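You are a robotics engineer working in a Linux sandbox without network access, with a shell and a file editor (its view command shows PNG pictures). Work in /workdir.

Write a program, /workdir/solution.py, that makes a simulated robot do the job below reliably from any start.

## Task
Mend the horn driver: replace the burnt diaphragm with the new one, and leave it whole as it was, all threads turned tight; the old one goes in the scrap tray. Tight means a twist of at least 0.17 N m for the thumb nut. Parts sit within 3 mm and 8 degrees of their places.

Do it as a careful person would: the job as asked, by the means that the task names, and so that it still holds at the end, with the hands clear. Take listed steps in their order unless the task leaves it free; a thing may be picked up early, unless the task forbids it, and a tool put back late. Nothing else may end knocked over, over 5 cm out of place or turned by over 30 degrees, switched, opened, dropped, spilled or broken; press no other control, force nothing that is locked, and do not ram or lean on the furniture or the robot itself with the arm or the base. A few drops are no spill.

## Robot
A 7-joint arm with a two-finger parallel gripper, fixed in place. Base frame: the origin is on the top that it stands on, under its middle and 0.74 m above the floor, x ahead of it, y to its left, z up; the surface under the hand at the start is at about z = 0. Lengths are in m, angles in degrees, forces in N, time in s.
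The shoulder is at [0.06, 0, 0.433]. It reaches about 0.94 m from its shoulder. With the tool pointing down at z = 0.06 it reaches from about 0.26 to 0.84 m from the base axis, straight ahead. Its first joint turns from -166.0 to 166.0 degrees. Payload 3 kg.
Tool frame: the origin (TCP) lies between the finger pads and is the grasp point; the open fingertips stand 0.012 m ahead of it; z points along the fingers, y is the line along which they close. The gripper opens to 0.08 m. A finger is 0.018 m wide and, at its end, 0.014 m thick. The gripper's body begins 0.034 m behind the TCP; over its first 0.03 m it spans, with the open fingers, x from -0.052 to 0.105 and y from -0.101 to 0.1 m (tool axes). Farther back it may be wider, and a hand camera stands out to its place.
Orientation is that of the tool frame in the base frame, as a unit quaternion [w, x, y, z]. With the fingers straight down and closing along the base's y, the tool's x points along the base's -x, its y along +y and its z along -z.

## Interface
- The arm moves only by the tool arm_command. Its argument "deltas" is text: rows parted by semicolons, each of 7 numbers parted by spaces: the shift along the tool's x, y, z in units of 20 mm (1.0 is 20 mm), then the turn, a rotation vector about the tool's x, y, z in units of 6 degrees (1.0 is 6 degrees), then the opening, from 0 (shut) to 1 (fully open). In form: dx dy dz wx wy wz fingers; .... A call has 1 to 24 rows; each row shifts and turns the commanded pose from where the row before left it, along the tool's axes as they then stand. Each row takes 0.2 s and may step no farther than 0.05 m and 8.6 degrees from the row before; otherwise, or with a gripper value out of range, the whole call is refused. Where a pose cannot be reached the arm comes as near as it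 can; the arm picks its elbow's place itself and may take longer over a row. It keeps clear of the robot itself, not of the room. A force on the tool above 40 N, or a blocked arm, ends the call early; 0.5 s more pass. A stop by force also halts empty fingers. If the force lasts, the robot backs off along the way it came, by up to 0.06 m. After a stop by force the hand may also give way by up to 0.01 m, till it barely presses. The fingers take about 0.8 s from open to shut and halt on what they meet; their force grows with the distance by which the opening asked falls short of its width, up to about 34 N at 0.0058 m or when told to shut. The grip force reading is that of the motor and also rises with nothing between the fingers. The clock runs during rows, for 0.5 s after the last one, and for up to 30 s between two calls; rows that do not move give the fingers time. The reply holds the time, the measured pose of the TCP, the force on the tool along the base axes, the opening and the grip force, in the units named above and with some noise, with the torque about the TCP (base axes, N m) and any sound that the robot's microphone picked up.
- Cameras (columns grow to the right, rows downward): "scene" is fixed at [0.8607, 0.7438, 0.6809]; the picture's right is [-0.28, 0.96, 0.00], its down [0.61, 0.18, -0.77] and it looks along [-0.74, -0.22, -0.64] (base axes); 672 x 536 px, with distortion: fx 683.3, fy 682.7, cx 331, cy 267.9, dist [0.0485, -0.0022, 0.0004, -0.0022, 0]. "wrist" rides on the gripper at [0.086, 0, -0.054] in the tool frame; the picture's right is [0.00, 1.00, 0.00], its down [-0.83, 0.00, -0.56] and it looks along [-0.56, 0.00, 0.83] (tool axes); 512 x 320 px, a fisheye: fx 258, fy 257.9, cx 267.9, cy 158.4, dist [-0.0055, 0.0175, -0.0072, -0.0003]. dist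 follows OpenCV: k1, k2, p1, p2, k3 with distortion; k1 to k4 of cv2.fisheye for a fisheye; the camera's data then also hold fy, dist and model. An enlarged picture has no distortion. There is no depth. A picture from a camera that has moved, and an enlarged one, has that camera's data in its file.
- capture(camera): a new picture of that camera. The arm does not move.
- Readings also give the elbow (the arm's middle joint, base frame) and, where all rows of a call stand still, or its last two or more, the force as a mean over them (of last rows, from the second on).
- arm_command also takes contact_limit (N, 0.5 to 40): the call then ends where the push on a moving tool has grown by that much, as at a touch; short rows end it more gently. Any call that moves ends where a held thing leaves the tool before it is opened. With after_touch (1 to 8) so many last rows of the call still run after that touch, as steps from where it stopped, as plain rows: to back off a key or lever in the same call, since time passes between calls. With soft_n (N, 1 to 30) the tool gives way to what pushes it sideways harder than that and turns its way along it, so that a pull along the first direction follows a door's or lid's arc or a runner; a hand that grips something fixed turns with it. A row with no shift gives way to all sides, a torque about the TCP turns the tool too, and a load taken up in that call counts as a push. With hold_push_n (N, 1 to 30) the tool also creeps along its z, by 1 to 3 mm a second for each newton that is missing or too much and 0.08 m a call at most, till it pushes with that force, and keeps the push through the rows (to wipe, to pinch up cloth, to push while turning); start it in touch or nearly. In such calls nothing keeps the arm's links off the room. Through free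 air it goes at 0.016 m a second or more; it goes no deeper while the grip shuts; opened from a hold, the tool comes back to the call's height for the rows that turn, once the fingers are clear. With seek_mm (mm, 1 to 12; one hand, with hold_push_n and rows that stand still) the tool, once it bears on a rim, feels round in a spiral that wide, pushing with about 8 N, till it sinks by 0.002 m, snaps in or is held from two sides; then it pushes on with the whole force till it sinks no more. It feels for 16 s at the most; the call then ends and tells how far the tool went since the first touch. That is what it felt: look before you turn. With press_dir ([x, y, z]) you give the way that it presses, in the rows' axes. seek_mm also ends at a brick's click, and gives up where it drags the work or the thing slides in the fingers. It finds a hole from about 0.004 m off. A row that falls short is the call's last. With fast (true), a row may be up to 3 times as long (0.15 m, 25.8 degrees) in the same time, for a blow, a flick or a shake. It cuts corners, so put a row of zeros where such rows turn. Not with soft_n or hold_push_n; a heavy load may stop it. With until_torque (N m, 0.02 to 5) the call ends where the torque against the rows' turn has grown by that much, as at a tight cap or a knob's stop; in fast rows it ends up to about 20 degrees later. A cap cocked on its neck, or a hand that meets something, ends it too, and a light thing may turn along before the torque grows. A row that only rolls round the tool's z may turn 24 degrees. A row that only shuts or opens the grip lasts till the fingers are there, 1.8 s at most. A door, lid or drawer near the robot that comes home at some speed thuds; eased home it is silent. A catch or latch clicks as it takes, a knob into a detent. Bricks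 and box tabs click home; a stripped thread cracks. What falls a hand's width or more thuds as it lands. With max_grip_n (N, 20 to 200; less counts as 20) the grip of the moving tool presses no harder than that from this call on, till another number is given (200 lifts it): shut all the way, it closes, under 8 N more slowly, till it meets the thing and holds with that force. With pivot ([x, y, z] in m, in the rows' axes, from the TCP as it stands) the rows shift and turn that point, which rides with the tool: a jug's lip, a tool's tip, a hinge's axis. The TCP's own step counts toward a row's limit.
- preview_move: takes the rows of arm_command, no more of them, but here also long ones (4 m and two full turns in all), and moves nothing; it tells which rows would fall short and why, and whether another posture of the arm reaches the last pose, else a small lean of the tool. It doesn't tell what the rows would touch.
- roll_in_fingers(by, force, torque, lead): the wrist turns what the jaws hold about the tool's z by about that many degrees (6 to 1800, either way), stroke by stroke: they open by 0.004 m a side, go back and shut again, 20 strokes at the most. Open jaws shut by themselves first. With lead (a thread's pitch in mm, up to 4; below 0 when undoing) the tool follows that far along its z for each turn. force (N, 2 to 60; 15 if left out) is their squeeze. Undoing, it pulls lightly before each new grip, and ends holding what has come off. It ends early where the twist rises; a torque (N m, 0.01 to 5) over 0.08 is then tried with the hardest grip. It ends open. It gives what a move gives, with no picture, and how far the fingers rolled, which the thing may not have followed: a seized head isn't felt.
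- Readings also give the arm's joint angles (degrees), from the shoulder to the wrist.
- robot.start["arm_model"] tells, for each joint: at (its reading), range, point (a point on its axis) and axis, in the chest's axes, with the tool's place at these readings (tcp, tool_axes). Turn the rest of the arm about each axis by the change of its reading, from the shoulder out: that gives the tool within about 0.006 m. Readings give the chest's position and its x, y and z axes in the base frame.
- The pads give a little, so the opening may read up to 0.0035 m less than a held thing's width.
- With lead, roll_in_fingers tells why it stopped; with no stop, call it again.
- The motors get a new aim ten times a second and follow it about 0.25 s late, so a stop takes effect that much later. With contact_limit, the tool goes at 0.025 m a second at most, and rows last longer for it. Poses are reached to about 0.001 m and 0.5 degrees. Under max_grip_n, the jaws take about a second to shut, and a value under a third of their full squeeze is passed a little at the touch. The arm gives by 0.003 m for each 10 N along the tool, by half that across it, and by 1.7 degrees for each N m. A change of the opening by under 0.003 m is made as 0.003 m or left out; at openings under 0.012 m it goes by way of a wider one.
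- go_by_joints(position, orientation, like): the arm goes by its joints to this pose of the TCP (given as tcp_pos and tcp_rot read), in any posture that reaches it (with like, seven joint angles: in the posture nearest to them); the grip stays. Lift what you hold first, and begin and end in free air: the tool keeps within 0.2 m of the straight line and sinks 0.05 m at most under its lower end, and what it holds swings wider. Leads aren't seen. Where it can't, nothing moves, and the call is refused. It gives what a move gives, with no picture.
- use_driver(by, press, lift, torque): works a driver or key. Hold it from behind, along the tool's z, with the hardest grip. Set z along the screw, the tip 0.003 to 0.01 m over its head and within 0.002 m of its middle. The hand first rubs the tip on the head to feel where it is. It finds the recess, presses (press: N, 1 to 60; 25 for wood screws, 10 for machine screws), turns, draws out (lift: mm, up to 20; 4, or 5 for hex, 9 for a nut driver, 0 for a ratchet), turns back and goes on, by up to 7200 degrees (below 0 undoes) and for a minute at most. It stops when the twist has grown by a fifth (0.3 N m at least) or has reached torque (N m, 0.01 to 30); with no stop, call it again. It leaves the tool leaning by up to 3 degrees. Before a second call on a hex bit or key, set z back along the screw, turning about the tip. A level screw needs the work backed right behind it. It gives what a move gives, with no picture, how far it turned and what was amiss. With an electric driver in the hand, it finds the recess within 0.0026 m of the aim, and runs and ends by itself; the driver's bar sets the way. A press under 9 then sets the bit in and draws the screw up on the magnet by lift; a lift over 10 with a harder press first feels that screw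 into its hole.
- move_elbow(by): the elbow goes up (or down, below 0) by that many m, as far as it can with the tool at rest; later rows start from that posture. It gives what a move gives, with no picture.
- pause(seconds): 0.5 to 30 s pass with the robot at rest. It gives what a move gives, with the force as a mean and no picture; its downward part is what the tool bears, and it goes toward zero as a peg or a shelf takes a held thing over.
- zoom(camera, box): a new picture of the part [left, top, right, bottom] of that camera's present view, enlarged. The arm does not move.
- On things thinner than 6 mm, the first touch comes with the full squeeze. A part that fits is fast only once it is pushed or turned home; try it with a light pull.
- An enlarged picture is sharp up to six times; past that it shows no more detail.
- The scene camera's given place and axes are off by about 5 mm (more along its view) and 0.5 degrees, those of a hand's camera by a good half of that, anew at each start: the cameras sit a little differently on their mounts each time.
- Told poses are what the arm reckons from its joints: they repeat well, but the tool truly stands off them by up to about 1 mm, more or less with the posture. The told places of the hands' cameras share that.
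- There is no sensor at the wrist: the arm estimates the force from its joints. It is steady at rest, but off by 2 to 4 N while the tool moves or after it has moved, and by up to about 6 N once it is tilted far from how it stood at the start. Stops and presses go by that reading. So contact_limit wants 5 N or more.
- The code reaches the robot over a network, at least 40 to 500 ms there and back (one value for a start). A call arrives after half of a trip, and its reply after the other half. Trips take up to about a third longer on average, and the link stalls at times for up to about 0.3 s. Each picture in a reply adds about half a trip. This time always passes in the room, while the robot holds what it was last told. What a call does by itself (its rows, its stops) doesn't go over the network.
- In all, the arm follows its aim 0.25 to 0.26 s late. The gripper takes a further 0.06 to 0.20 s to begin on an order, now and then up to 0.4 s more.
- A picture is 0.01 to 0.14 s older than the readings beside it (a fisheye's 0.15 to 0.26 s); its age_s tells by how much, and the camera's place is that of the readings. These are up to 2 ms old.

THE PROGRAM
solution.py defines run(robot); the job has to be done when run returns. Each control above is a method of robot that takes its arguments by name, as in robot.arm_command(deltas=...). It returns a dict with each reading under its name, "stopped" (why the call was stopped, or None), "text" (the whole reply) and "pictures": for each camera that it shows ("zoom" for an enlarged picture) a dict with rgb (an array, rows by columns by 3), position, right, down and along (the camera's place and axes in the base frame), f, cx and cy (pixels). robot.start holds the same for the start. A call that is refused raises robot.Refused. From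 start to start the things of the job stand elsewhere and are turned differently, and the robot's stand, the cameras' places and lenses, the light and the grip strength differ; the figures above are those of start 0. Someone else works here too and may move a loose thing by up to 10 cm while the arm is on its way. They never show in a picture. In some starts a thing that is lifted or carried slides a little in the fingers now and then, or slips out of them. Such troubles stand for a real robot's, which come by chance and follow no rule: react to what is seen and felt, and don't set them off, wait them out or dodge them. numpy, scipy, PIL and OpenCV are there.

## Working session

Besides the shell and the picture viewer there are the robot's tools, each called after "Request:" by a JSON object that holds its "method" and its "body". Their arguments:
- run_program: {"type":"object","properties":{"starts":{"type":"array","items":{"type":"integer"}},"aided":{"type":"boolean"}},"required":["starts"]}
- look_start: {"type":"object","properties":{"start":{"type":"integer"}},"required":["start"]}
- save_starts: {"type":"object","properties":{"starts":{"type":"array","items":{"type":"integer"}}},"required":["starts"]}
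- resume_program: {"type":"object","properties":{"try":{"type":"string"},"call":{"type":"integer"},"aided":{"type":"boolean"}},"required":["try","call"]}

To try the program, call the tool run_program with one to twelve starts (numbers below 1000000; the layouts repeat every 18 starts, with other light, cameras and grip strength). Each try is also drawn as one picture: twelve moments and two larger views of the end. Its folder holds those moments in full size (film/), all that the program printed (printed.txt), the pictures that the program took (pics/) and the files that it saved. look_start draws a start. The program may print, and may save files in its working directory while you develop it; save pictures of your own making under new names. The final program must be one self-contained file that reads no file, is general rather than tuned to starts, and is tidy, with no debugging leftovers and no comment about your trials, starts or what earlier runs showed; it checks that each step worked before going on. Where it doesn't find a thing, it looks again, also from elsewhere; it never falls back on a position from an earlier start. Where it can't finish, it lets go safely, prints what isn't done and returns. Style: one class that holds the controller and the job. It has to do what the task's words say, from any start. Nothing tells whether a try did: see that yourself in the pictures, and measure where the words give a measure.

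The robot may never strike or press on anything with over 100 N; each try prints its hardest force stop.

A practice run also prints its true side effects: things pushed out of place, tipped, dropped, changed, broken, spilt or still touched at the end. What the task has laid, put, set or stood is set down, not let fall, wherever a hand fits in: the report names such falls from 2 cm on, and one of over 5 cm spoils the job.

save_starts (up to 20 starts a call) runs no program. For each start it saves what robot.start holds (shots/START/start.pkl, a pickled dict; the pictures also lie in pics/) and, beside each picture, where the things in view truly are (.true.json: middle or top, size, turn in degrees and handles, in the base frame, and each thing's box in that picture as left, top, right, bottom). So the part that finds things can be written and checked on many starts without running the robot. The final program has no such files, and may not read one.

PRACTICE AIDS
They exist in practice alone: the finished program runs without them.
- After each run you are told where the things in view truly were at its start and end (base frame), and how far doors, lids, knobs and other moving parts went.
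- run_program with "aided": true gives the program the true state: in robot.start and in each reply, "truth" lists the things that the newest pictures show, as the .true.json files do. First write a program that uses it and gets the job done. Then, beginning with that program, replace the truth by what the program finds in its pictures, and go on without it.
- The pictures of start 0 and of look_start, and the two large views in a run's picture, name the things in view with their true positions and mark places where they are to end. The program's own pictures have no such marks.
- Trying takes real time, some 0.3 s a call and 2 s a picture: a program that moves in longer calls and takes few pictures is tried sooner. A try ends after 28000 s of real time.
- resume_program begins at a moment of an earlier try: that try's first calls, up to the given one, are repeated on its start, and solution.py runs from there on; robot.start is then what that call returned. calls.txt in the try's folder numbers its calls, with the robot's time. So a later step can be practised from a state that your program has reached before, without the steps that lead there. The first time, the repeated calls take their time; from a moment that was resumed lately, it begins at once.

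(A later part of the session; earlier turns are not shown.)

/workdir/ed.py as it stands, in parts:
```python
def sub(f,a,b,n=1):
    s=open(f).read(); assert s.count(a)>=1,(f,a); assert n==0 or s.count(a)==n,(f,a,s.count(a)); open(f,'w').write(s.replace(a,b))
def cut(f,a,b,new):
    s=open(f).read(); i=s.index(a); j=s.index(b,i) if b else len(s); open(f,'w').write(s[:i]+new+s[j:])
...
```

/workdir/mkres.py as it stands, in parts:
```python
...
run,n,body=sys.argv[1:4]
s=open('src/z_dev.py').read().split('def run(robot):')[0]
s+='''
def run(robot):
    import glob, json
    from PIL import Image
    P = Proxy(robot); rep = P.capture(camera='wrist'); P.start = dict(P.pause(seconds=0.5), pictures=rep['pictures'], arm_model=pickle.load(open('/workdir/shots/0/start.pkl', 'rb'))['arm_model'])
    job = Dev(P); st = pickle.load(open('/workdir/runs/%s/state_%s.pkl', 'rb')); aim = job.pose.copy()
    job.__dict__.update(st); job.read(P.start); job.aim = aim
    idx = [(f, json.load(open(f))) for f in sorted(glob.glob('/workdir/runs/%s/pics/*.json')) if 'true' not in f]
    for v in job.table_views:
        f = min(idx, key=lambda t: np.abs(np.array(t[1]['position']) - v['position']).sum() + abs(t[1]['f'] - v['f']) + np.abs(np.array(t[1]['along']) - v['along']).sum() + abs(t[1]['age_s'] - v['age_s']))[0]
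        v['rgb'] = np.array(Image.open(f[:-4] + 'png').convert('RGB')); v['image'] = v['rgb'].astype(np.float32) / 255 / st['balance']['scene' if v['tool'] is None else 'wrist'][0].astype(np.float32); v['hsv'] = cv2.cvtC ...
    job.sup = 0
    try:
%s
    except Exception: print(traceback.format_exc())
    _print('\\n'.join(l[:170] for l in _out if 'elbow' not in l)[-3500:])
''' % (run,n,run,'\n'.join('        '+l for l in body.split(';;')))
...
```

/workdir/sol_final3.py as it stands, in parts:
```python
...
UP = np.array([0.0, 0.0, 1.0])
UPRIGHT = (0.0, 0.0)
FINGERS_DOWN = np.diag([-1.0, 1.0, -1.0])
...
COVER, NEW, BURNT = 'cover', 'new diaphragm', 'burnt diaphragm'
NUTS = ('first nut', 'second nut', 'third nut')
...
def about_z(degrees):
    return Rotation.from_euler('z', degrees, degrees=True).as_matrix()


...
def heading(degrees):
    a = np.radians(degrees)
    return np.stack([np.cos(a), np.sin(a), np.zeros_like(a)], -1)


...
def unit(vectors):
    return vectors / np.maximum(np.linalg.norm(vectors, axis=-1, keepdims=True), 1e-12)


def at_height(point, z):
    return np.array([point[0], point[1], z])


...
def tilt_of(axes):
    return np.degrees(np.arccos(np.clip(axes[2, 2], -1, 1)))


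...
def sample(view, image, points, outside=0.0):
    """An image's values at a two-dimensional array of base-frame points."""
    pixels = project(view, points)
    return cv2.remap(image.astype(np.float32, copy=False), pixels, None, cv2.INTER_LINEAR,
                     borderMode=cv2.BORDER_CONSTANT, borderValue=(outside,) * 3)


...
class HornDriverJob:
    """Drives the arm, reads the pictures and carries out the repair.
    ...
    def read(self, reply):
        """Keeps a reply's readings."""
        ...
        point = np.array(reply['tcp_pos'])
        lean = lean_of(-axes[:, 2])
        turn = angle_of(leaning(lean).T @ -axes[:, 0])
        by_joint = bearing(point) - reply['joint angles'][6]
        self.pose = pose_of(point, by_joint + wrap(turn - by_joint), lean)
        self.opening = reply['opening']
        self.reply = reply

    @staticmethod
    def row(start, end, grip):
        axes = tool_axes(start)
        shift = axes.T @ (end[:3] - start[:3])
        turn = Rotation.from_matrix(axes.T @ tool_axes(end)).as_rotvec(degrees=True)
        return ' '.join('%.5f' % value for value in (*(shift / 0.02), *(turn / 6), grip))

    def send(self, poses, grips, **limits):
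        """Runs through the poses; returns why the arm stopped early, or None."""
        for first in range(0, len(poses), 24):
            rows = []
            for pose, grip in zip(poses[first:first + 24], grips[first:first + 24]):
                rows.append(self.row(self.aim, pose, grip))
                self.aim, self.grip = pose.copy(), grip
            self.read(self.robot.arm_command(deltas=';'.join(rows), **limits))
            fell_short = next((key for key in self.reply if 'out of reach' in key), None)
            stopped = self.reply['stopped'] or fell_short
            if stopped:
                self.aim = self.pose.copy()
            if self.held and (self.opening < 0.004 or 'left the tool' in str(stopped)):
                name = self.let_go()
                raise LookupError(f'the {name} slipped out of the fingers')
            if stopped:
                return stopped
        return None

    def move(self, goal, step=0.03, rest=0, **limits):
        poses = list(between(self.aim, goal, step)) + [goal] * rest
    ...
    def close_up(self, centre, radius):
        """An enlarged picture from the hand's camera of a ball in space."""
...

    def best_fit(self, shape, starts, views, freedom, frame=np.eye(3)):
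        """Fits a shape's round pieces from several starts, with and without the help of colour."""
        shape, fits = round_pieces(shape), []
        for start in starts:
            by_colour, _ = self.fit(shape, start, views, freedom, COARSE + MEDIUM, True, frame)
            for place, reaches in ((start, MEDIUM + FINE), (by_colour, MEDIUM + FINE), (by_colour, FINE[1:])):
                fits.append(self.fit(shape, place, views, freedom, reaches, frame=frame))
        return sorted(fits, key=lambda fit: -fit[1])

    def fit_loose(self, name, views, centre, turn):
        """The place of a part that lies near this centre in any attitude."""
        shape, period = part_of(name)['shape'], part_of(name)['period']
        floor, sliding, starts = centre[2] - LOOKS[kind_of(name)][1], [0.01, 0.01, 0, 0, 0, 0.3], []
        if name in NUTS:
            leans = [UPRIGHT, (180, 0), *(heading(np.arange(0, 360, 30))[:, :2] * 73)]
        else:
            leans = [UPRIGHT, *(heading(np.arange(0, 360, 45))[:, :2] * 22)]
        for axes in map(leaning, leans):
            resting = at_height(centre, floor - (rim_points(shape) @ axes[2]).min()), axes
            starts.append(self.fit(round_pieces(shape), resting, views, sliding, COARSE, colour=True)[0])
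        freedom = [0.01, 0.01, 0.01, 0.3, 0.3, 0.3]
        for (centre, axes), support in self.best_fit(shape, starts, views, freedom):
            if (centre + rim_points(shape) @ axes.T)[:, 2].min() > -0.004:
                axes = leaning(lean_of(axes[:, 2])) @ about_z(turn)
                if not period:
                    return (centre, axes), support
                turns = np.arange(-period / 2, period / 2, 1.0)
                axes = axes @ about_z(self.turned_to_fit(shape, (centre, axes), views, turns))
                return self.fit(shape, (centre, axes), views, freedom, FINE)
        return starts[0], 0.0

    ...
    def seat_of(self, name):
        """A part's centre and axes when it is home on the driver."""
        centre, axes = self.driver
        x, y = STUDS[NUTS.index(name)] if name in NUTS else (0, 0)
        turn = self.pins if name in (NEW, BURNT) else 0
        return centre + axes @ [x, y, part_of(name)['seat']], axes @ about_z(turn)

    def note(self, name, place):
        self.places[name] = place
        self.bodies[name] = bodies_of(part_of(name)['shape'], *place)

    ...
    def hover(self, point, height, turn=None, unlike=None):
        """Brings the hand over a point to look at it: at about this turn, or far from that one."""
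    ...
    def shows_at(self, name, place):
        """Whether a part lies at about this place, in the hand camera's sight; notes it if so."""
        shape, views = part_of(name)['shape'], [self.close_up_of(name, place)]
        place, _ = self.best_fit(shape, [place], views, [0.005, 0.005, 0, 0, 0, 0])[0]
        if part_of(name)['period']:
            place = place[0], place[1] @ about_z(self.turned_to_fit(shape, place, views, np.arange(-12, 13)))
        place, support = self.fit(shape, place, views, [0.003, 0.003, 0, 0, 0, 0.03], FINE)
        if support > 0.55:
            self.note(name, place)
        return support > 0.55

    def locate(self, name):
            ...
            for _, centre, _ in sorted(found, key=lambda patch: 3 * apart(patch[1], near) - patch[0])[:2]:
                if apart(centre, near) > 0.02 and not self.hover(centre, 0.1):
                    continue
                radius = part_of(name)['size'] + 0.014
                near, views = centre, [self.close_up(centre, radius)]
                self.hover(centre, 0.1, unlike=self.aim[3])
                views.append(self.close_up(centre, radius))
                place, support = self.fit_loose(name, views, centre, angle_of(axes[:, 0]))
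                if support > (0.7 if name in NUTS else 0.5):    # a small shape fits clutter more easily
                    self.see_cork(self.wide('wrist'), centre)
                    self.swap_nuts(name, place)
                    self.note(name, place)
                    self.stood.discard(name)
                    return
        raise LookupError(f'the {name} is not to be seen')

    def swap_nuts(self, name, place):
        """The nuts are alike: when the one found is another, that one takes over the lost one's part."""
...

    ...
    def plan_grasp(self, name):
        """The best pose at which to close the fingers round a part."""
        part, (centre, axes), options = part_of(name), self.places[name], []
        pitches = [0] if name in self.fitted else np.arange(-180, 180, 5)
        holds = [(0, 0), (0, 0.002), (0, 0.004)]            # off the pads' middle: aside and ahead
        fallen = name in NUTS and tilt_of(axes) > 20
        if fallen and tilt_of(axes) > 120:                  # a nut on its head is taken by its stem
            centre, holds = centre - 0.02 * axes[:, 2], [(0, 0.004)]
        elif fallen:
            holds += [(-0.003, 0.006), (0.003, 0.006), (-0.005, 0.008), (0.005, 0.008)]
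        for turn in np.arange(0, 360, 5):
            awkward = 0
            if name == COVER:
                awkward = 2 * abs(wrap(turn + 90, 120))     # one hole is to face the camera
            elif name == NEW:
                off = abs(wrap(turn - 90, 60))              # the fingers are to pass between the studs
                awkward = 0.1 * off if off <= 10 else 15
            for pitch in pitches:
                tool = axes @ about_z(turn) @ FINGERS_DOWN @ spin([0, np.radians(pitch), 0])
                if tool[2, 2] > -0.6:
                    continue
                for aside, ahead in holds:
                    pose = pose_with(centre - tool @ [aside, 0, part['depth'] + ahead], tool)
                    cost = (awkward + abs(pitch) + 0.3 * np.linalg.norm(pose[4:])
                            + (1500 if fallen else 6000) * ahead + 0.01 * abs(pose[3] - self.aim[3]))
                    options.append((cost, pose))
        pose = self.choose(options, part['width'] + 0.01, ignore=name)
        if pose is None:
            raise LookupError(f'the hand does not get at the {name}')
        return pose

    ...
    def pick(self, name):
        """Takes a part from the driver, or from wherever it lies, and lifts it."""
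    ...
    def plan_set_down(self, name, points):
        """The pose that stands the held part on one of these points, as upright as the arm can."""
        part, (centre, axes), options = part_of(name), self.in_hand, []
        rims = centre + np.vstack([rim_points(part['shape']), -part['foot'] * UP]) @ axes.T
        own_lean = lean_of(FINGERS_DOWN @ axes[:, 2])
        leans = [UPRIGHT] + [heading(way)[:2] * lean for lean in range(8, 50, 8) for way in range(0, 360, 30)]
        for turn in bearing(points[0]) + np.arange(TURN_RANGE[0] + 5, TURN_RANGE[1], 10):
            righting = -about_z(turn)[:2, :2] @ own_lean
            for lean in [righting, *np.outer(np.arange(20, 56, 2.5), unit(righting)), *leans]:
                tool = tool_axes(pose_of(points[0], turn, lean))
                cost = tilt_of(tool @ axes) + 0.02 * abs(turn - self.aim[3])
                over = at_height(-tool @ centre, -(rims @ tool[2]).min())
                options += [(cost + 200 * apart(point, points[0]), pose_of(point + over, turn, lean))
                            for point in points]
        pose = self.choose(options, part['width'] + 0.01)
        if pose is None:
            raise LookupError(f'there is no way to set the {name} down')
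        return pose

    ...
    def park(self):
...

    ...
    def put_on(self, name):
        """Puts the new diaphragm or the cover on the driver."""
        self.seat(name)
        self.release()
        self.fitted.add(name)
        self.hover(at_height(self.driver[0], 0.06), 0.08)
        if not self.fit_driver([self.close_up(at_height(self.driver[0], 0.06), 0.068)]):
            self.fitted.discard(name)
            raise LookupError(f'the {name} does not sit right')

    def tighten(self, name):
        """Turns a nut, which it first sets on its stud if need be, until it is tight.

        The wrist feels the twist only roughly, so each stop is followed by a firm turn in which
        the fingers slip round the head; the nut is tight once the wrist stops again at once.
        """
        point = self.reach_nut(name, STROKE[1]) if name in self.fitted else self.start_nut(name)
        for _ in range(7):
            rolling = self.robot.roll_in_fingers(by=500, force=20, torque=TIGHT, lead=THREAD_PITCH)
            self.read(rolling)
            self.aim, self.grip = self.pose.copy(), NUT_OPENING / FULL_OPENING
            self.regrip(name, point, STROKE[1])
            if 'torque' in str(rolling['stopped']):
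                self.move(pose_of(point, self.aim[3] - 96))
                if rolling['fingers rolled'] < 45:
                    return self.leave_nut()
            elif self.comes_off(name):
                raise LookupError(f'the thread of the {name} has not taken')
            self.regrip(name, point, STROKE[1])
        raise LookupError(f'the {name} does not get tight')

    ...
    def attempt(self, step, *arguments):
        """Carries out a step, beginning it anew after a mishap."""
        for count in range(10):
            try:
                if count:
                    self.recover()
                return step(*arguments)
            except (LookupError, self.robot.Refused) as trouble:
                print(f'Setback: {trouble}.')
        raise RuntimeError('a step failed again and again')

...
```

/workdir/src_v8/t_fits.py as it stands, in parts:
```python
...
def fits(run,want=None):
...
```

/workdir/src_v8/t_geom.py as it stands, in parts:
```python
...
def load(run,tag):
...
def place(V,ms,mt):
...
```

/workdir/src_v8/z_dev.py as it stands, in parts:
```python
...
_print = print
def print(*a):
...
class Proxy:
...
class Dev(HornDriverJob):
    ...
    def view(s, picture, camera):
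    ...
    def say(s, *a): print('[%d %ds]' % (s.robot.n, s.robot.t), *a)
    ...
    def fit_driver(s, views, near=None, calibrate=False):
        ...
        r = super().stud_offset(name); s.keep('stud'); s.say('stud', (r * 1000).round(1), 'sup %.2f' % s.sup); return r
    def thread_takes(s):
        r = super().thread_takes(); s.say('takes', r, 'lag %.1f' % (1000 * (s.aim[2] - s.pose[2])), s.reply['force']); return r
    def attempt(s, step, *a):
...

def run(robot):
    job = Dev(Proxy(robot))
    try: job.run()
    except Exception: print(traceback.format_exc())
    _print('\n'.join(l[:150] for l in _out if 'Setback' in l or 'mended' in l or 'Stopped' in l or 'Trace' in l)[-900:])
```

View /workdir/v/seated_c.png

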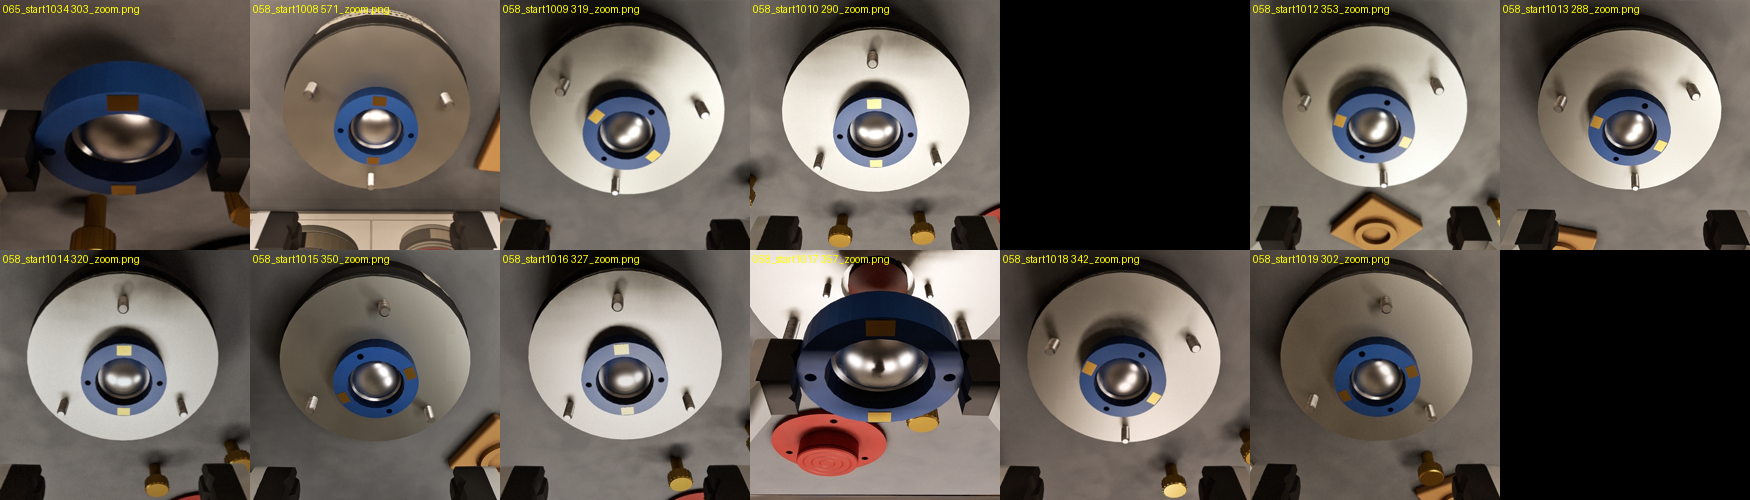

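```bash
cd /workdir && sh build.sh z_dev && cat > src/t_tabs.py <<'E'
exec(open('src/t_fits.py').read().split("if __name__")[0])
out=[]
for run in sorted(glob.glob('runs/0[3-6]*')):
    try: L=list(fits(run,lambda t,n,e:(t in('loose new diaphragm','shows new diaphragm')) or (t=='driver' and e is not None and NEW in e[0] and COVER not in e[0])))
    except Exception as e: continue
    for f in L:
        if f['sup']<0.5: continue
        c,A=f['place']
        if f['tag']=='driver': c=c+A@[0,0,0.0577]; A=A@about_z(f['extra'][1])
        for v in f['views']:
            ring=c+(heading(np.arange(0,360,3))[None]*np.array([0.0205,0.0217,0.0229])[:,None,None]+0.0055*UP)@A.T
            s=sample(v,v['image'],ring,np.nan).mean(0)
            out.append((run,f['tag'],f['n'],v['file'],float(A[:,2]@unit(v['eye']-c)),s))
pickle.dump(out,open('v/tabs.pkl','wb')); print(len(out))
E
time python3 src/t_tabs.py && python3 - <<'E'
import pickle,numpy as np
from PIL import Image
o=pickle.load(open('/workdir/v/tabs.pkl','rb'))
im=np.clip(np.nan_to_num(np.array([x[5] for x in o]))*255,0,255).astype(np.uint8)
Image.fromarray(im).resize((960,len(o)*2),0).save('/workdir/v/a.png')
E
```

```text
1610 solution.py
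130
real	0m3.437s
user	0m2.682s
sys	0m0.899s
```

View /workdir/v/a.png

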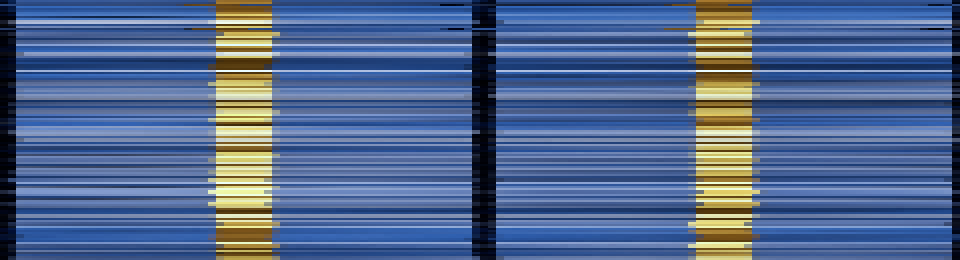

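```bash
cd /workdir && python3 - <<'E'
import pickle,numpy as np
from scipy.ndimage import gaussian_filter1d
np.set_printoptions(suppress=True,precision=2,linewidth=200)
o=pickle.load(open('/workdir/v/tabs.pkl','rb'))
R=[]
for x in o:
    s=x[5]; w=(s[:,0]-s[:,2])/(s[:,0]+s[:,2]+0.1)
    tab=[w[30-1:30+2].mean(),w[90-1:90+2].mean()]; side=[w[[23,37]].mean(),w[[83,97]].mean()]
    ctrl=[w[14:17].mean()-w[[8,22]].mean(),w[74:77].mean()-w[[68,82]].mean()]
    R.append([tab[0]-side[0],tab[1]-side[1],min(tab),max(side),*ctrl,x[4]])
R=np.array(R); print(np.nanpercentile(R,[0,1,5,50,95,99,100],axis=0))
for i in np.argsort(R[:,:2].mean(1))[:6]: print(o[i][:4],R[i])
print(set(x[0] for x in o))
E
```

```text
[[-0.14 -0.09 -0.11 -0.52 -0.05 -0.03  0.48]
 [ 0.07  0.1  -0.1  -0.51 -0.02 -0.01  0.52]
 [ 0.16  0.22  0.01 -0.5  -0.01 -0.01  0.66]
 [ 0.6   0.75  0.28 -0.27  0.01  0.    0.85]
 [ 1.08  1.09  0.56 -0.15  0.01  0.02  0.89]
 [ 1.1   1.11  0.57 -0.04  0.02  0.02  0.95]
 [ 1.1   1.12  0.57  0.02  0.02  0.02  0.98]]
('runs/041_start65', 'loose new diaphragm', 206, 'runs/041_start65/pics/241_zoom.json') [ 0.07  0.06 -0.05 -0.12  0.    0.    0.89]
('runs/041_start54', 'shows new diaphragm', 242, 'runs/041_start54/pics/281_zoom.json') [-0.14  0.35 -0.11  0.02 -0.05  0.02  0.5 ]
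('runs/045_start70', 'driver', 242, 'runs/045_start70/pics/282_zoom.json') [ 0.16  0.19  0.01 -0.15 -0.    0.01  0.85]
('runs/045_start70', 'driver', 239, 'runs/045_start70/pics/279_zoom.json') [ 0.16  0.2   0.02 -0.15  0.    0.    0.85]
('runs/041_start60', 'driver', 285, 'runs/041_start60/pics/330_zoom.json') [ 0.14  0.22 -0.01 -0.15  0.   -0.    0.85]
('runs/041_start60', 'loose new diaphragm', 221, 'runs/041_start60/pics/259_zoom.json') [ 0.07  0.3  -0.08 -0.15  0.    0.    0.9 ]
{'runs/062_start1011', 'runs/041_start66', 'runs/057_start217', 'runs/041_start69', 'runs/045_start71', 'runs/057_start235', 'runs/041_start60', 'runs/041_start59', 'runs/057_start109', 'runs/045_start73', 'runs/057_start167', 'runs/041_start67', 'runs/041_start54', 'runs/041_start55', 'runs/057_start314', 'runs/057_start359', 'runs/041_start65', 'runs/057_start346', 'runs/045_start117', 'runs/041_start57', 'runs/045_start113', 'runs/057_start349', 'runs/041_start61', 'runs/045_start70', 'runs/041_start68'}
```

```bash
cd /workdir && python3 - <<'E'
import pickle,numpy as np
from PIL import Image
np.set_printoptions(suppress=True,precision=2,linewidth=200)
o=pickle.load(open('/workdir/v/tabs.pkl','rb'))
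R=[]
def m(s,i):
    t=s[i-1:i+2].mean(0); sd=s[[i-7,i+7]]
    a=np.log((t+0.05)/(sd+0.05))   # per side, channel
    return (a[:,0]).min(), (a[:,0]-a[:,2]).min(), np.linalg.norm(a,axis=1).min()
for x in o:
    s=x[5]
    R.append([np.maximum(m(s,30),m(s,90)),np.max([m(s,i) for i in (15,45,75,105)],0)])
R=np.array(R); print(np.nanpercentile(R.reshape(len(R),-1),[0,1,5,50,95,99,100],axis=0))
idx=np.argsort(R[:,0,0])[:4]
W=Image.new('RGB',(1600,400))
for k,i in enumerate(idx):
    print(o[i][:4],R[i].ravel()); im=Image.open(o[i][3][:-4]+'png').convert('RGB'); im.thumbnail((400,400)); W.paste(im,(k*400,0))
W.save('/workdir/v/a.png')
for i in np.argsort(-R[:,1,0])[:4]: print(o[i][:4],R[i].ravel())
E
```

```text
[[ 0.29  0.09  0.43 -0.04 -0.02  0.01]
 [ 0.35  0.2   0.52 -0.03 -0.02  0.01]
 [ 0.5   0.45  0.66 -0.02 -0.02  0.03]
 [ 0.83  1.73  1.31  0.01  0.01  0.07]
 [ 1.02  2.46  1.89  0.06  0.04  0.14]
 [ 1.09  2.5   1.99  0.07  0.06  0.29]
 [ 1.11  2.53  2.07  0.09  0.07  0.45]]
('runs/041_start65', 'loose new diaphragm', 206, 'runs/041_start65/pics/241_zoom.json') [0.29 0.13 0.43 0.02 0.   0.02]
('runs/041_start54', 'shows new diaphragm', 242, 'runs/041_start54/pics/281_zoom.json') [ 0.3   0.09  0.47 -0.01 -0.02  0.16]
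('runs/041_start65', 'loose new diaphragm', 206, 'runs/041_start65/pics/245_zoom.json') [0.47 2.41 2.01 0.02 0.04 0.12]
('runs/041_start60', 'loose new diaphragm', 221, 'runs/041_start60/pics/259_zoom.json') [0.49 0.57 0.64 0.01 0.   0.07]
('runs/041_start55', 'shows new diaphragm', 244, 'runs/041_start55/pics/286_zoom.json') [0.76 2.09 1.54 0.09 0.04 0.45]
('runs/062_start1011', 'loose new diaphragm', 217, 'runs/062_start1011/pics/253_zoom.json') [0.87 2.37 1.81 0.08 0.06 0.09]
('runs/062_start1011', 'shows new diaphragm', 242, 'runs/062_start1011/pics/282_zoom.json') [0.73 2.27 1.7  0.07 0.01 0.08]
('runs/057_start217', 'shows new diaphragm', 237, 'runs/057_start217/pics/274_zoom.json') [0.82 1.19 1.03 0.06 0.   0.29]
```

View /workdir/v/a.png

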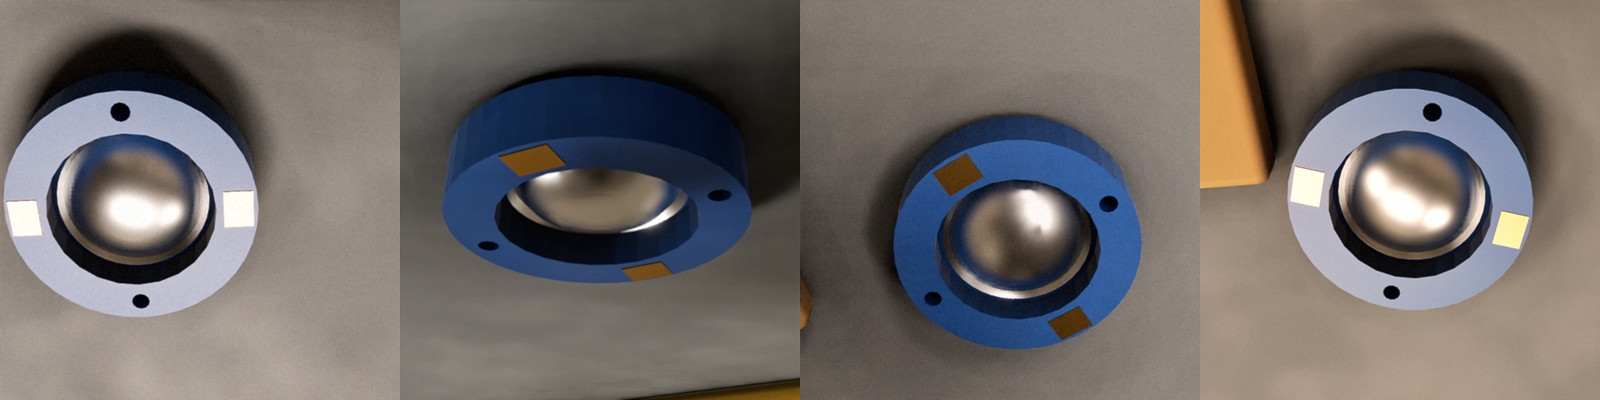

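```bash
cd /workdir && python3 - <<'E'
from ed import *
sub(C,'''    def best_fit(self, shape, starts''','''    @staticmethod
    def tabs_show(place, views):
        """Whether a diaphragm at this place shows the two gold tabs that only its top has."""
        centre, axes = place
        ways = heading(np.array([[69, 90, 111], [249, 270, 291]])[..., None] + [-2, 0, 2]).reshape(-1, 3)
        points = centre + (np.multiply.outer([0.0205, 0.0217, 0.0229], ways) + 0.0055 * UP) @ axes.T
        reds = [sample(view, view['image'], points)[..., 0].mean(0) for view in views]
        before, tab, after = np.reshape(reds, (-1, 3, 3)).mean(2).T + 0.05
        return (tab / np.maximum(before, after)).max() > 1.19

    def right_way_round(self, place, views):
        """The new diaphragm's place with its z toward its top, which its outline does not tell."""
        centre, axes = place
        if tilt_of(axes) > 60:                              # it stands on its rim, as it was left
            right = axes[:, 2] @ self.places.get(NEW, place)[1][:, 2] > 0
        else:
            right = self.tabs_show(place, views)
        return centre, axes if right else axes * [1, -1, -1]

    def best_fit(self, shape, starts''')
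sub(C,'''            leans = [UPRIGHT, *(heading(np.arange(0, 360, 45))[:, :2] * 22)]
''','''            leans = [UPRIGHT, *(heading(np.arange(0, 360, 45))[:, :2] * 22)]
            leans += [] if name == COVER else list(heading(np.arange(0, 360, 40))[:, :2] * 90)
''')
sub(C,'''        if support > 0.55:
            self.note(name, place)
        return support > 0.55
''','''        if support <= 0.55 or name == NEW and not self.tabs_show(place, views):
            return False
        self.note(name, place)
        return True
''')
sub(C,'''                    self.swap_nuts(name, place)
                    self.note(name, place)
''','''                    self.swap_nuts(name, place)
                    self.note(name, self.right_way_round(place, views) if name == NEW else place)
''')
sub(D,'''        fallen = name in NUTS and tilt_of(axes) > 20
        if fallen and tilt_of(axes) > 120:                  # a nut on its head is taken by its stem
            centre, holds = centre - 0.02 * axes[:, 2], [(0, 0.004)]
        elif fallen:
            holds += [(-0.003, 0.006), (0.003, 0.006), (-0.005, 0.008), (0.005, 0.008)]
''','''        fallen, overturned, urge = tilt_of(axes) > (20 if name in NUTS else 60), tilt_of(axes) > 120, 1
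        if overturned and name in NUTS:                     # a nut on its head is taken by its stem
            centre, holds = centre - 0.02 * axes[:, 2], [(0, 0.004)]
        elif overturned:                                    # only a steep hold stands a ring on its rim
            holds, urge = [(-0.005, 0.001), (-0.006, 0.001), (-0.007, 0.002)], 10
        elif fallen and name in NUTS:
            holds += [(-0.003, 0.006), (0.003, 0.006), (-0.005, 0.008), (0.005, 0.008)]
''')
sub(D,"            elif name == NEW:\n                off","            elif name == NEW and not fallen:\n                off")
sub(D,"cost = (awkward + abs(pitch) + 0.3","cost = (awkward + urge * abs(pitch) + 0.3")
sub(D,'''                cost = tilt_of(tool @ axes) + 0.02 * abs(turn - self.aim[3])
''','''                cost = tilt_of(tool @ axes) + 0.02 * abs(turn - self.aim[3])
                cost += 10 * max(tilt_of(tool @ axes) - 94, 0) * (name == NEW)      # it would fall back
''')
sub(D,'''        if not self.fit_driver([self.close_up(at_height(self.driver[0], 0.06), 0.068)]):
            self.fitted.discard(name)
''','''        views = [self.close_up(at_height(self.driver[0], 0.06), 0.068)]
        if not self.fit_driver(views) or name == NEW and not self.tabs_show(self.seat_of(name), views):
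            self.fitted.discard(name)
''')
sub(Z,"    def thread_takes(s):","""    lie = False
    def tabs_show(s, place, views):
        r = super().tabs_show(place, views); s.say('tabs', r, 'LIE' if s.lie else ''); return r != s.lie
    def thread_takes(s):""")
s=open(Z).read().split('def run(robot):')[0]
open('mkflip.py','w').write('''s=open('src/z_dev.py').read().split('def run(robot):')[0]
open('src/z_flip.py','w').write(s+"""
def run(robot):
    job = Dev(Proxy(robot))
    def righten():
        job.pick(NEW)
        if tilt_of(FINGERS_DOWN @ job.in_hand[1]) > 4: raise LookupError('askew')
        job.park()
    try:
        job.attempt(job.survey)
        job.lie = True; job.attempt(righten); job.say('--- overturned')
        job.lie = False; job.attempt(righten); job.say('--- righted')
    except Exception: print(traceback.format_exc())
    _print('\\\\n'.join(l[:150] for l in _out if any(k in l for k in ('Setback','---','loose','grasp','held','lower','tabs','!','Trace','Error','sound')))[-3500:])
""")
''')
E
python3 mkflip.py && sh build.sh z_flip && cat > src/t_tabs2.py <<'E'
exec(open('src/t_fits.py').read().split("if __name__")[0])
n=[0,0]
for run in sorted(glob.glob('runs/0[3-6]*')):
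    try: L=list(fits(run,lambda t,n,e:(t in('loose new diaphragm','shows new diaphragm')) or (t=='driver' and e is not None and NEW in e[0] and COVER not in e[0])))
    except Exception as e: continue
    for f in L:
        if f['sup']<0.5: continue
        c,A=f['place']
        if f['tag']=='driver': c=c+A@[0,0,0.0577]; A=A@about_z(f['extra'][1])
        a=HornDriverJob.tabs_show((c,A),f['views']); b=HornDriverJob.tabs_show((c,A@about_z(45)),f['views']) or HornDriverJob.tabs_show((c,A@about_z(-45)),f['views'])
        n[0]+=1
        if not a or b: print(run,f['n'],a,b)
print(n)
E
python3 src/t_tabs2.py
```

```text
1646 solution.py
[105, 0]
```

Request:
{"method": "run_program", "body": {"starts": [1036,1031], "aided": true}}

```text
start 1036: the program ran to its end; ended at 270 s after 175 calls; force stops 0; side effects: none; picture: runs/066_start1036/film.png
truly, at the start (base frame, m): new diaphragm middle [0.789, 0.062, 0.013], turned 176.0 degrees; driver cover middle [0.55, 0.12, 0.063], turned 180.0 degrees; thumb nut middle [0.55, 0.074, 0.073], turned -180.0 degrees; thumb nut middle [0.59, 0.143, 0.073], turned -180.0 degrees; thumb nut middle [0.51, 0.143, 0.073], turned -180.0 degrees; scrap top [0.25, 0.1, 0.004], turned 176.0 degrees
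truly, at the end (base frame, m): new diaphragm middle [0.684, 0.232, 0.007], turned -20.0 degrees; driver cover middle [0.55, 0.12, 0.063], turned 180.0 degrees; thumb nut middle [0.59, 0.143, 0.073], turned -180.0 degrees; thumb nut middle [0.51, 0.143, 0.073], turned -180.0 degrees; driver magnet middle [0.55, 0.12, 0.033], turned 180.0 degrees; cork rest middle [0.745, 0.023, 0.009], turned -157.0 degrees; driver leaflet middle [0.434, -0.143, 0.133], turned -170.0 degrees
   ! 30 move_elbow row 1
[39 67s] loose new diaphragm [788.7  62.6  15. ] yaw -3.4 tilt 21.7 sup 0.98 true [789.  62.  13.] yaw 176.0 tilt 22
[40 67s] tabs True LIE
[41 67s] grasp new diaphragm [781.1  58.4  20.5] turn-az 23 lean [ 14.7 -24.3] gap 4.8
[50 88s] held new diaphragm [-5.8  0.3  9.3] lean [  -0.7 -129.7] yaw -44.4 sup 0.76 open 0.0507
Setback: askew.
[59 102s] lower new diaphragm [451.  299.2  36.5] turn-az -10 lean [-25.2  48.9] above -0.6 miss [-0.   0.4 -0.4]
[62 106s] tabs False LIE
[65 109s] tabs False LIE
[66 109s] grasp new diaphragm [455.5 304.6  16.5] turn-az -44 lean [ 0. -0.] gap 36.0
[75 123s] held new diaphragm [-0.7  0.3 10.3] lean [-0.1 -0. ] yaw -115.8 sup 0.90 open 0.051
[82 135s] lower new diaphragm [682.9 232.3  18.8] turn-az -30 lean [ 0.1 -0. ] above -2.6 miss [-0.2 -0.3 -0.2]
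[85 138s] tabs False LIE
[85 138s] --- overturned
[88 140s] tabs False 
[93 145s] loose new diaphragm [683.7 231.7   5.7] yaw -125.5 tilt 0.4 sup 0.99 true [684. 232.   7.] yaw 54.0 tilt 180
[94 145s] tabs False 
[95 145s] grasp new diaphragm [683.4 234.8  17.5] turn-az 74 lean [-49.7  -4.2] gap 2.8
[105 166s] held new diaphragm [-5.7  0.1  9.4] lean [ -0.3 130.3] yaw 157.6 sup 0.97 open 0.0507
Setback: askew.
[112 180s] lower new diaphragm [455.6 292.2  30.8] turn-az 111 lean [18.7 29.6] above -1.1 miss [-0.6 -0.3 -0. ]
[122 190s] loose new diaphragm [448.3 296.9  26.4] yaw -122.1 tilt 89.9 sup 0.92 true [450. 296.  26.] yaw 58.0 tilt 90
[124 190s] grasp new diaphragm [443.2 300.3  31.5] turn-az 111 lean [-27.4 -41.7] gap 16.4
[135 213s] held new diaphragm [1.2 0.5 8.2] lean [-0.2 38.5] yaw 18.8 sup 0.87 open 0.051
Setback: askew.
[142 225s] lower new diaphragm [449.3 296.9  19.7] turn-az 110 lean [12.  20.8] above 0.6 miss [-0.   0.  -0.1]
[145 228s] tabs False 
[152 236s] loose new diaphragm [447.3 297.2   8.7] yaw -172.0 tilt 0.5 sup 0.97 true [448. 297.   7.] yaw 8.0 tilt 0
[153 236s] tabs True 
[154 236s] grasp new diaphragm [447.3 297.1  16.7] turn-az 0 lean [0.5 0.2] gap 34.0
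[164 254s] held new diaphragm [0.3 0.4 7. ] lean [-0.6  0.3] yaw 150.0 sup 0.97 open 0.0507
[172 267s] lower new diaphragm [684.  232.1  15.5] turn-az -10 lean [ 0.6 -0.2] above 0.4 miss [ 0.2  0.4 -0. ]
[175 270s] tabs True 
[175 270s] --- righted

start 1031: the program ran to its end; ended at 390 s after 249 calls; force stops 0; side effects: none; picture: runs/066_start1031/film.png
truly, at the start (base frame, m): new diaphragm middle [0.421, 0.581, 0.007], turned -163.0 degrees; driver cover middle [0.28, 0.6, 0.063], turned -90.0 degrees; thumb nut middle [0.326, 0.6, 0.073], turned -90.0 degrees; thumb nut middle [0.257, 0.64, 0.073], turned -90.0 degrees; thumb nut middle [0.257, 0.56, 0.073], turned -90.0 degrees; scrap top [0.3, 0.3, 0.004], turned -94.0 degrees; driver magnet middle [0.28, 0.6, 0.033], turned -90.0 degrees; scrap tray middle [0.3, 0.3, 0.014], turned -94.0 degrees; driver leaflet middle [0.594, 0.559, 0.133], turned -98.0 degrees
truly, at the end (base frame, m): new diaphragm middle [0.105, 0.613, 0.007], turned -154.0 degrees; driver cover middle [0.28, 0.6, 0.063], turned -90.0 degrees; thumb nut middle [0.326, 0.6, 0.073], turned -90.0 degrees; thumb nut middle [0.257, 0.64, 0.073], turned -90.0 degrees; thumb nut middle [0.257, 0.56, 0.073], turned -90.0 degrees; scrap top [0.3, 0.3, 0.004], turned -94.0 degrees; driver magnet middle [0.28, 0.6, 0.033], turned -90.0 degrees; cork rest middle [0.27, 0.83, 0.009], turned -82.0 degrees; scrap tray middle [0.3, 0.3, 0.014], turned -94.0 degrees
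 -47.3] gap 5.8
[95 163s] held new diaphragm [-5.6 -0.3 10.2] lean [ -0. 129.] yaw -86.8 sup 0.98 open 0.0503
Setback: askew.
   ! 99 move_elbow row 1
[104 180s] lower new diaphragm [108.6 502.9  31.3] turn-az 91 lean [ 2.6 34.9] above -0.9 miss [-0.5 -0.5  0.1]
[114 190s] loose new diaphragm [ 98.  492.9  26.4] yaw 86.4 tilt 90.1 sup 0.91 true [ 97. 493.  26.] yaw -94.0 tilt 90
[116 190s] grasp new diaphragm [ 91.9 493.   31.6] turn-az 89 lean [ -0.7 -49.9] gap 16.0
[126 212s] held new diaphragm [ 0.9 -0.5  7.7] lean [ 0.1 39.2] yaw -110.0 sup 0.86 open 0.0513
Setback: askew.
[134 225s] lower new diaphragm [100.5 503.5  19.6] turn-az 90 lean [ 0. 24.] above 0.1 miss [ 0.4  0.3 -0.2]
[144 236s] loose new diaphragm [ 93.8 502.8   6.2] yaw 87.5 tilt 0.3 sup 0.99 true [ 94. 503.   7.] yaw -92.0 tilt 180
[145 236s] tabs False LIE
[146 236s] grasp new diaphragm [ 93.8 502.7  14.2] turn-az -29 lean [0.3 0.1] gap 15.7
[156 254s] held new diaphragm [ 0.4 -0.   8. ] lean [-0.   0.2] yaw 29.7 sup 0.92 open 0.0507
[161 263s] lower new diaphragm [104.9 612.7  16.5] turn-az -30 lean [ 0.1 -0.1] above -2.6 miss [-0.3  0.3 -0.1]
[164 266s] tabs False LIE
[164 266s] --- overturned
[167 268s] tabs False 
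[172 273s] loose new diaphragm [104. 613.   6.] yaw 85.3 tilt 0.3 sup 0.98 true [105. 613.   7.] yaw -95.0 tilt 180
[173 273s] tabs False 
[174 273s] grasp new diaphragm [101.6 615.   17.8] turn-az 54 lean [-31.6 -38.3] gap 3.4
[185 294s] held new diaphragm [-5.7 -0.4 11.1] lean [ -0.2 130.1] yaw -41.8 sup 1.00 open 0.0507
Setback: askew.
   ! 189 move_elbow row 1
[195 312s] lower new diaphragm [107.2 497.4  32.2] turn-az 61 lean [19.7 28.9] above -1.2 miss [ 0.4  0.2 -0.1]
[205 322s] loose new diaphragm [102.4 507.   26.6] yaw 54.7 tilt 90.0 sup 0.87 true [104. 506.  26.] yaw -125.0 tilt 90
[207 322s] grasp new diaphragm [ 97.5 510.6  31.7] turn-az 59 lean [-29.6 -40.3] gap 16.6
[218 346s] held new diaphragm [ 0.3 -0.4  7.3] lean [-0.1 36.3] yaw -133.6 sup 0.81 open 0.0507
Setback: askew.
[225 358s] lower new diaphragm [100.1 502.2  18.3] turn-az 60 lean [12.7 18.6] above 1.8 miss [ 0.4 -0.4  0.1]
[228 361s] tabs True 
[231 363s] tabs True 
[232 363s] grasp new diaphragm [100.  501.8  16.5] turn-az 32 lean [ 0. -0.] gap 36.0
[241 377s] held new diaphragm [ 0.7 -0.   7.2] lean [-0.  -0.3] yaw -90.1 sup 0.96 open 0.0513
[246 386s] lower new diaphragm [104.3 613.   15.7] turn-az 30 lean [-0.3 -0.1] above 0.2 miss [-0.   0.7 -0.3]
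[249 389s] tabs True 
[249 389s] --- righted
```

```bash
cd /workdir && grep -n "tabs_show" src/[a-d]_*.py && python3 - <<'E'
from ed import *
cut(D,"        self.hover(at_height(self.driver[0], 0.06), 0.08)\n        views","    def tighten",'''        top = at_height(self.driver[0], 0.06)
        for unlike in (None, self.aim[3]):
            self.hover(top, 0.08, unlike=unlike)
            views = [self.close_up(top, 0.068)]
            if self.fit_driver(views) and (name != NEW or self.tabs_show(self.seat_of(name), views)):
                return
        self.fitted.discard(name)
        raise LookupError(f'the {name} does not sit right')

''')
sub(C,"""                if support > (0.7 if name in NUTS else 0.5):    # a small shape fits clutter more easily
""","""                slight = name in NUTS or tilt_of(place[1]) > 60     # such an outline fits clutter more easily
                if support > (0.7 if slight else 0.5):
""")
sub(D,"for count in range(10):\n            try:","for count in range(12):\n            try:")
E
python3 mkflip.py && sh build.sh z_dev && cat > src/t_loose2.py <<'E'
exec(open('src/t_fits.py').read().split("if __name__")[0])
j=job(); n=0
for run in sorted(glob.glob('runs/0[3-5]*')+glob.glob('runs/062*')):
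    try: L=list(fits(run,lambda t,n,e:t.startswith('loose') and 'diaphragm' in t and e is not None))
    except Exception: continue
    for f in L:
        name=f['tag'][6:]; p,sup=j.fit_loose(name,f['views'],*f['extra']); n+=1
        if np.linalg.norm(p[0]-f['place'][0])>0.001 or abs(sup-f['sup'])>0.05 or sup<0.7 or tilt_of(p[1])>45:
            print(run[5:],f['n'],name,(p[0]*1000).round(),'tilt %.0f sup %.2f | was'%(tilt_of(p[1]),sup),(f['place'][0]*1000).round(),'tilt %.0f sup %.2f'%(tilt_of(f['place'][1]),f['sup']),flush=True)
print(n,'fits')
E
timeout 560 python3 src/t_loose2.py; sh build.sh z_flip
```

```text
src/c_fit.py:66:    def tabs_show(place, views):
src/c_fit.py:81:            right = self.tabs_show(place, views)
src/c_fit.py:264:        if support <= 0.55 or name == NEW and not self.tabs_show(place, views):
src/d_job.py:332:        if not self.fit_driver(views) or name == NEW and not self.tabs_show(self.seat_of(name), views):
1642 solution.py
25 fits
1650 solution.py
```

View /workdir/runs/066_start1031/film.png

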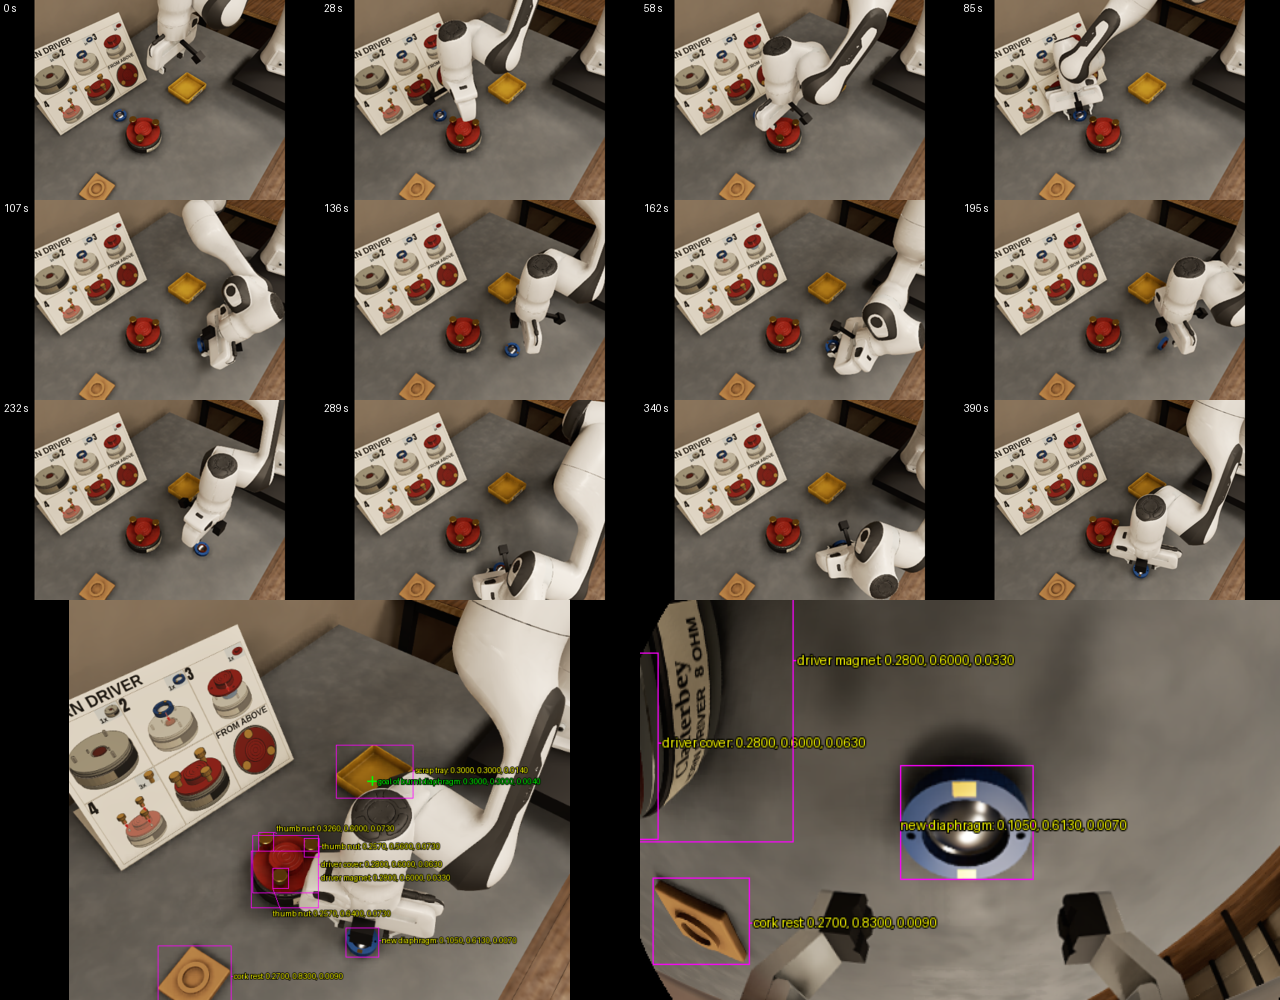

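```bash
cd /workdir && cat > mkflip.py <<'E'
s=open('src/z_dev.py').read().split('def run(robot):')[0]
open('src/z_flip.py','w').write(s+"""
def run(robot):
    job = Dev(Proxy(robot))
    def righten():
        job.pick(NEW)
        if tilt_of(FINGERS_DOWN @ job.in_hand[1]) > 4: raise LookupError('askew')
        job.park()
    try:
        job.attempt(job.survey)
        for name in (*NUTS, COVER): job.attempt(job.put_aside, name)
        job.attempt(job.scrap_burnt)
        job.say('--- begin')
        job.lie = True; job.attempt(righten); job.say('--- overturned')
        job.lie = False; job.attempt(job.put_on, NEW); job.say('--- fitted', [(t['centre'], t['tilt']) for t in job.robot.truth if t['name'] == NEW])
    except Exception: print(traceback.format_exc())
    _print('\\n'.join(l[:110] for l in _out if any(k in l for k in ('Setback','---','Trace','Error')) and 'askew' not in l)[-700:])
""")
E
python3 mkflip.py && sh build.sh z_flip
```

```text
1653 solution.py
```

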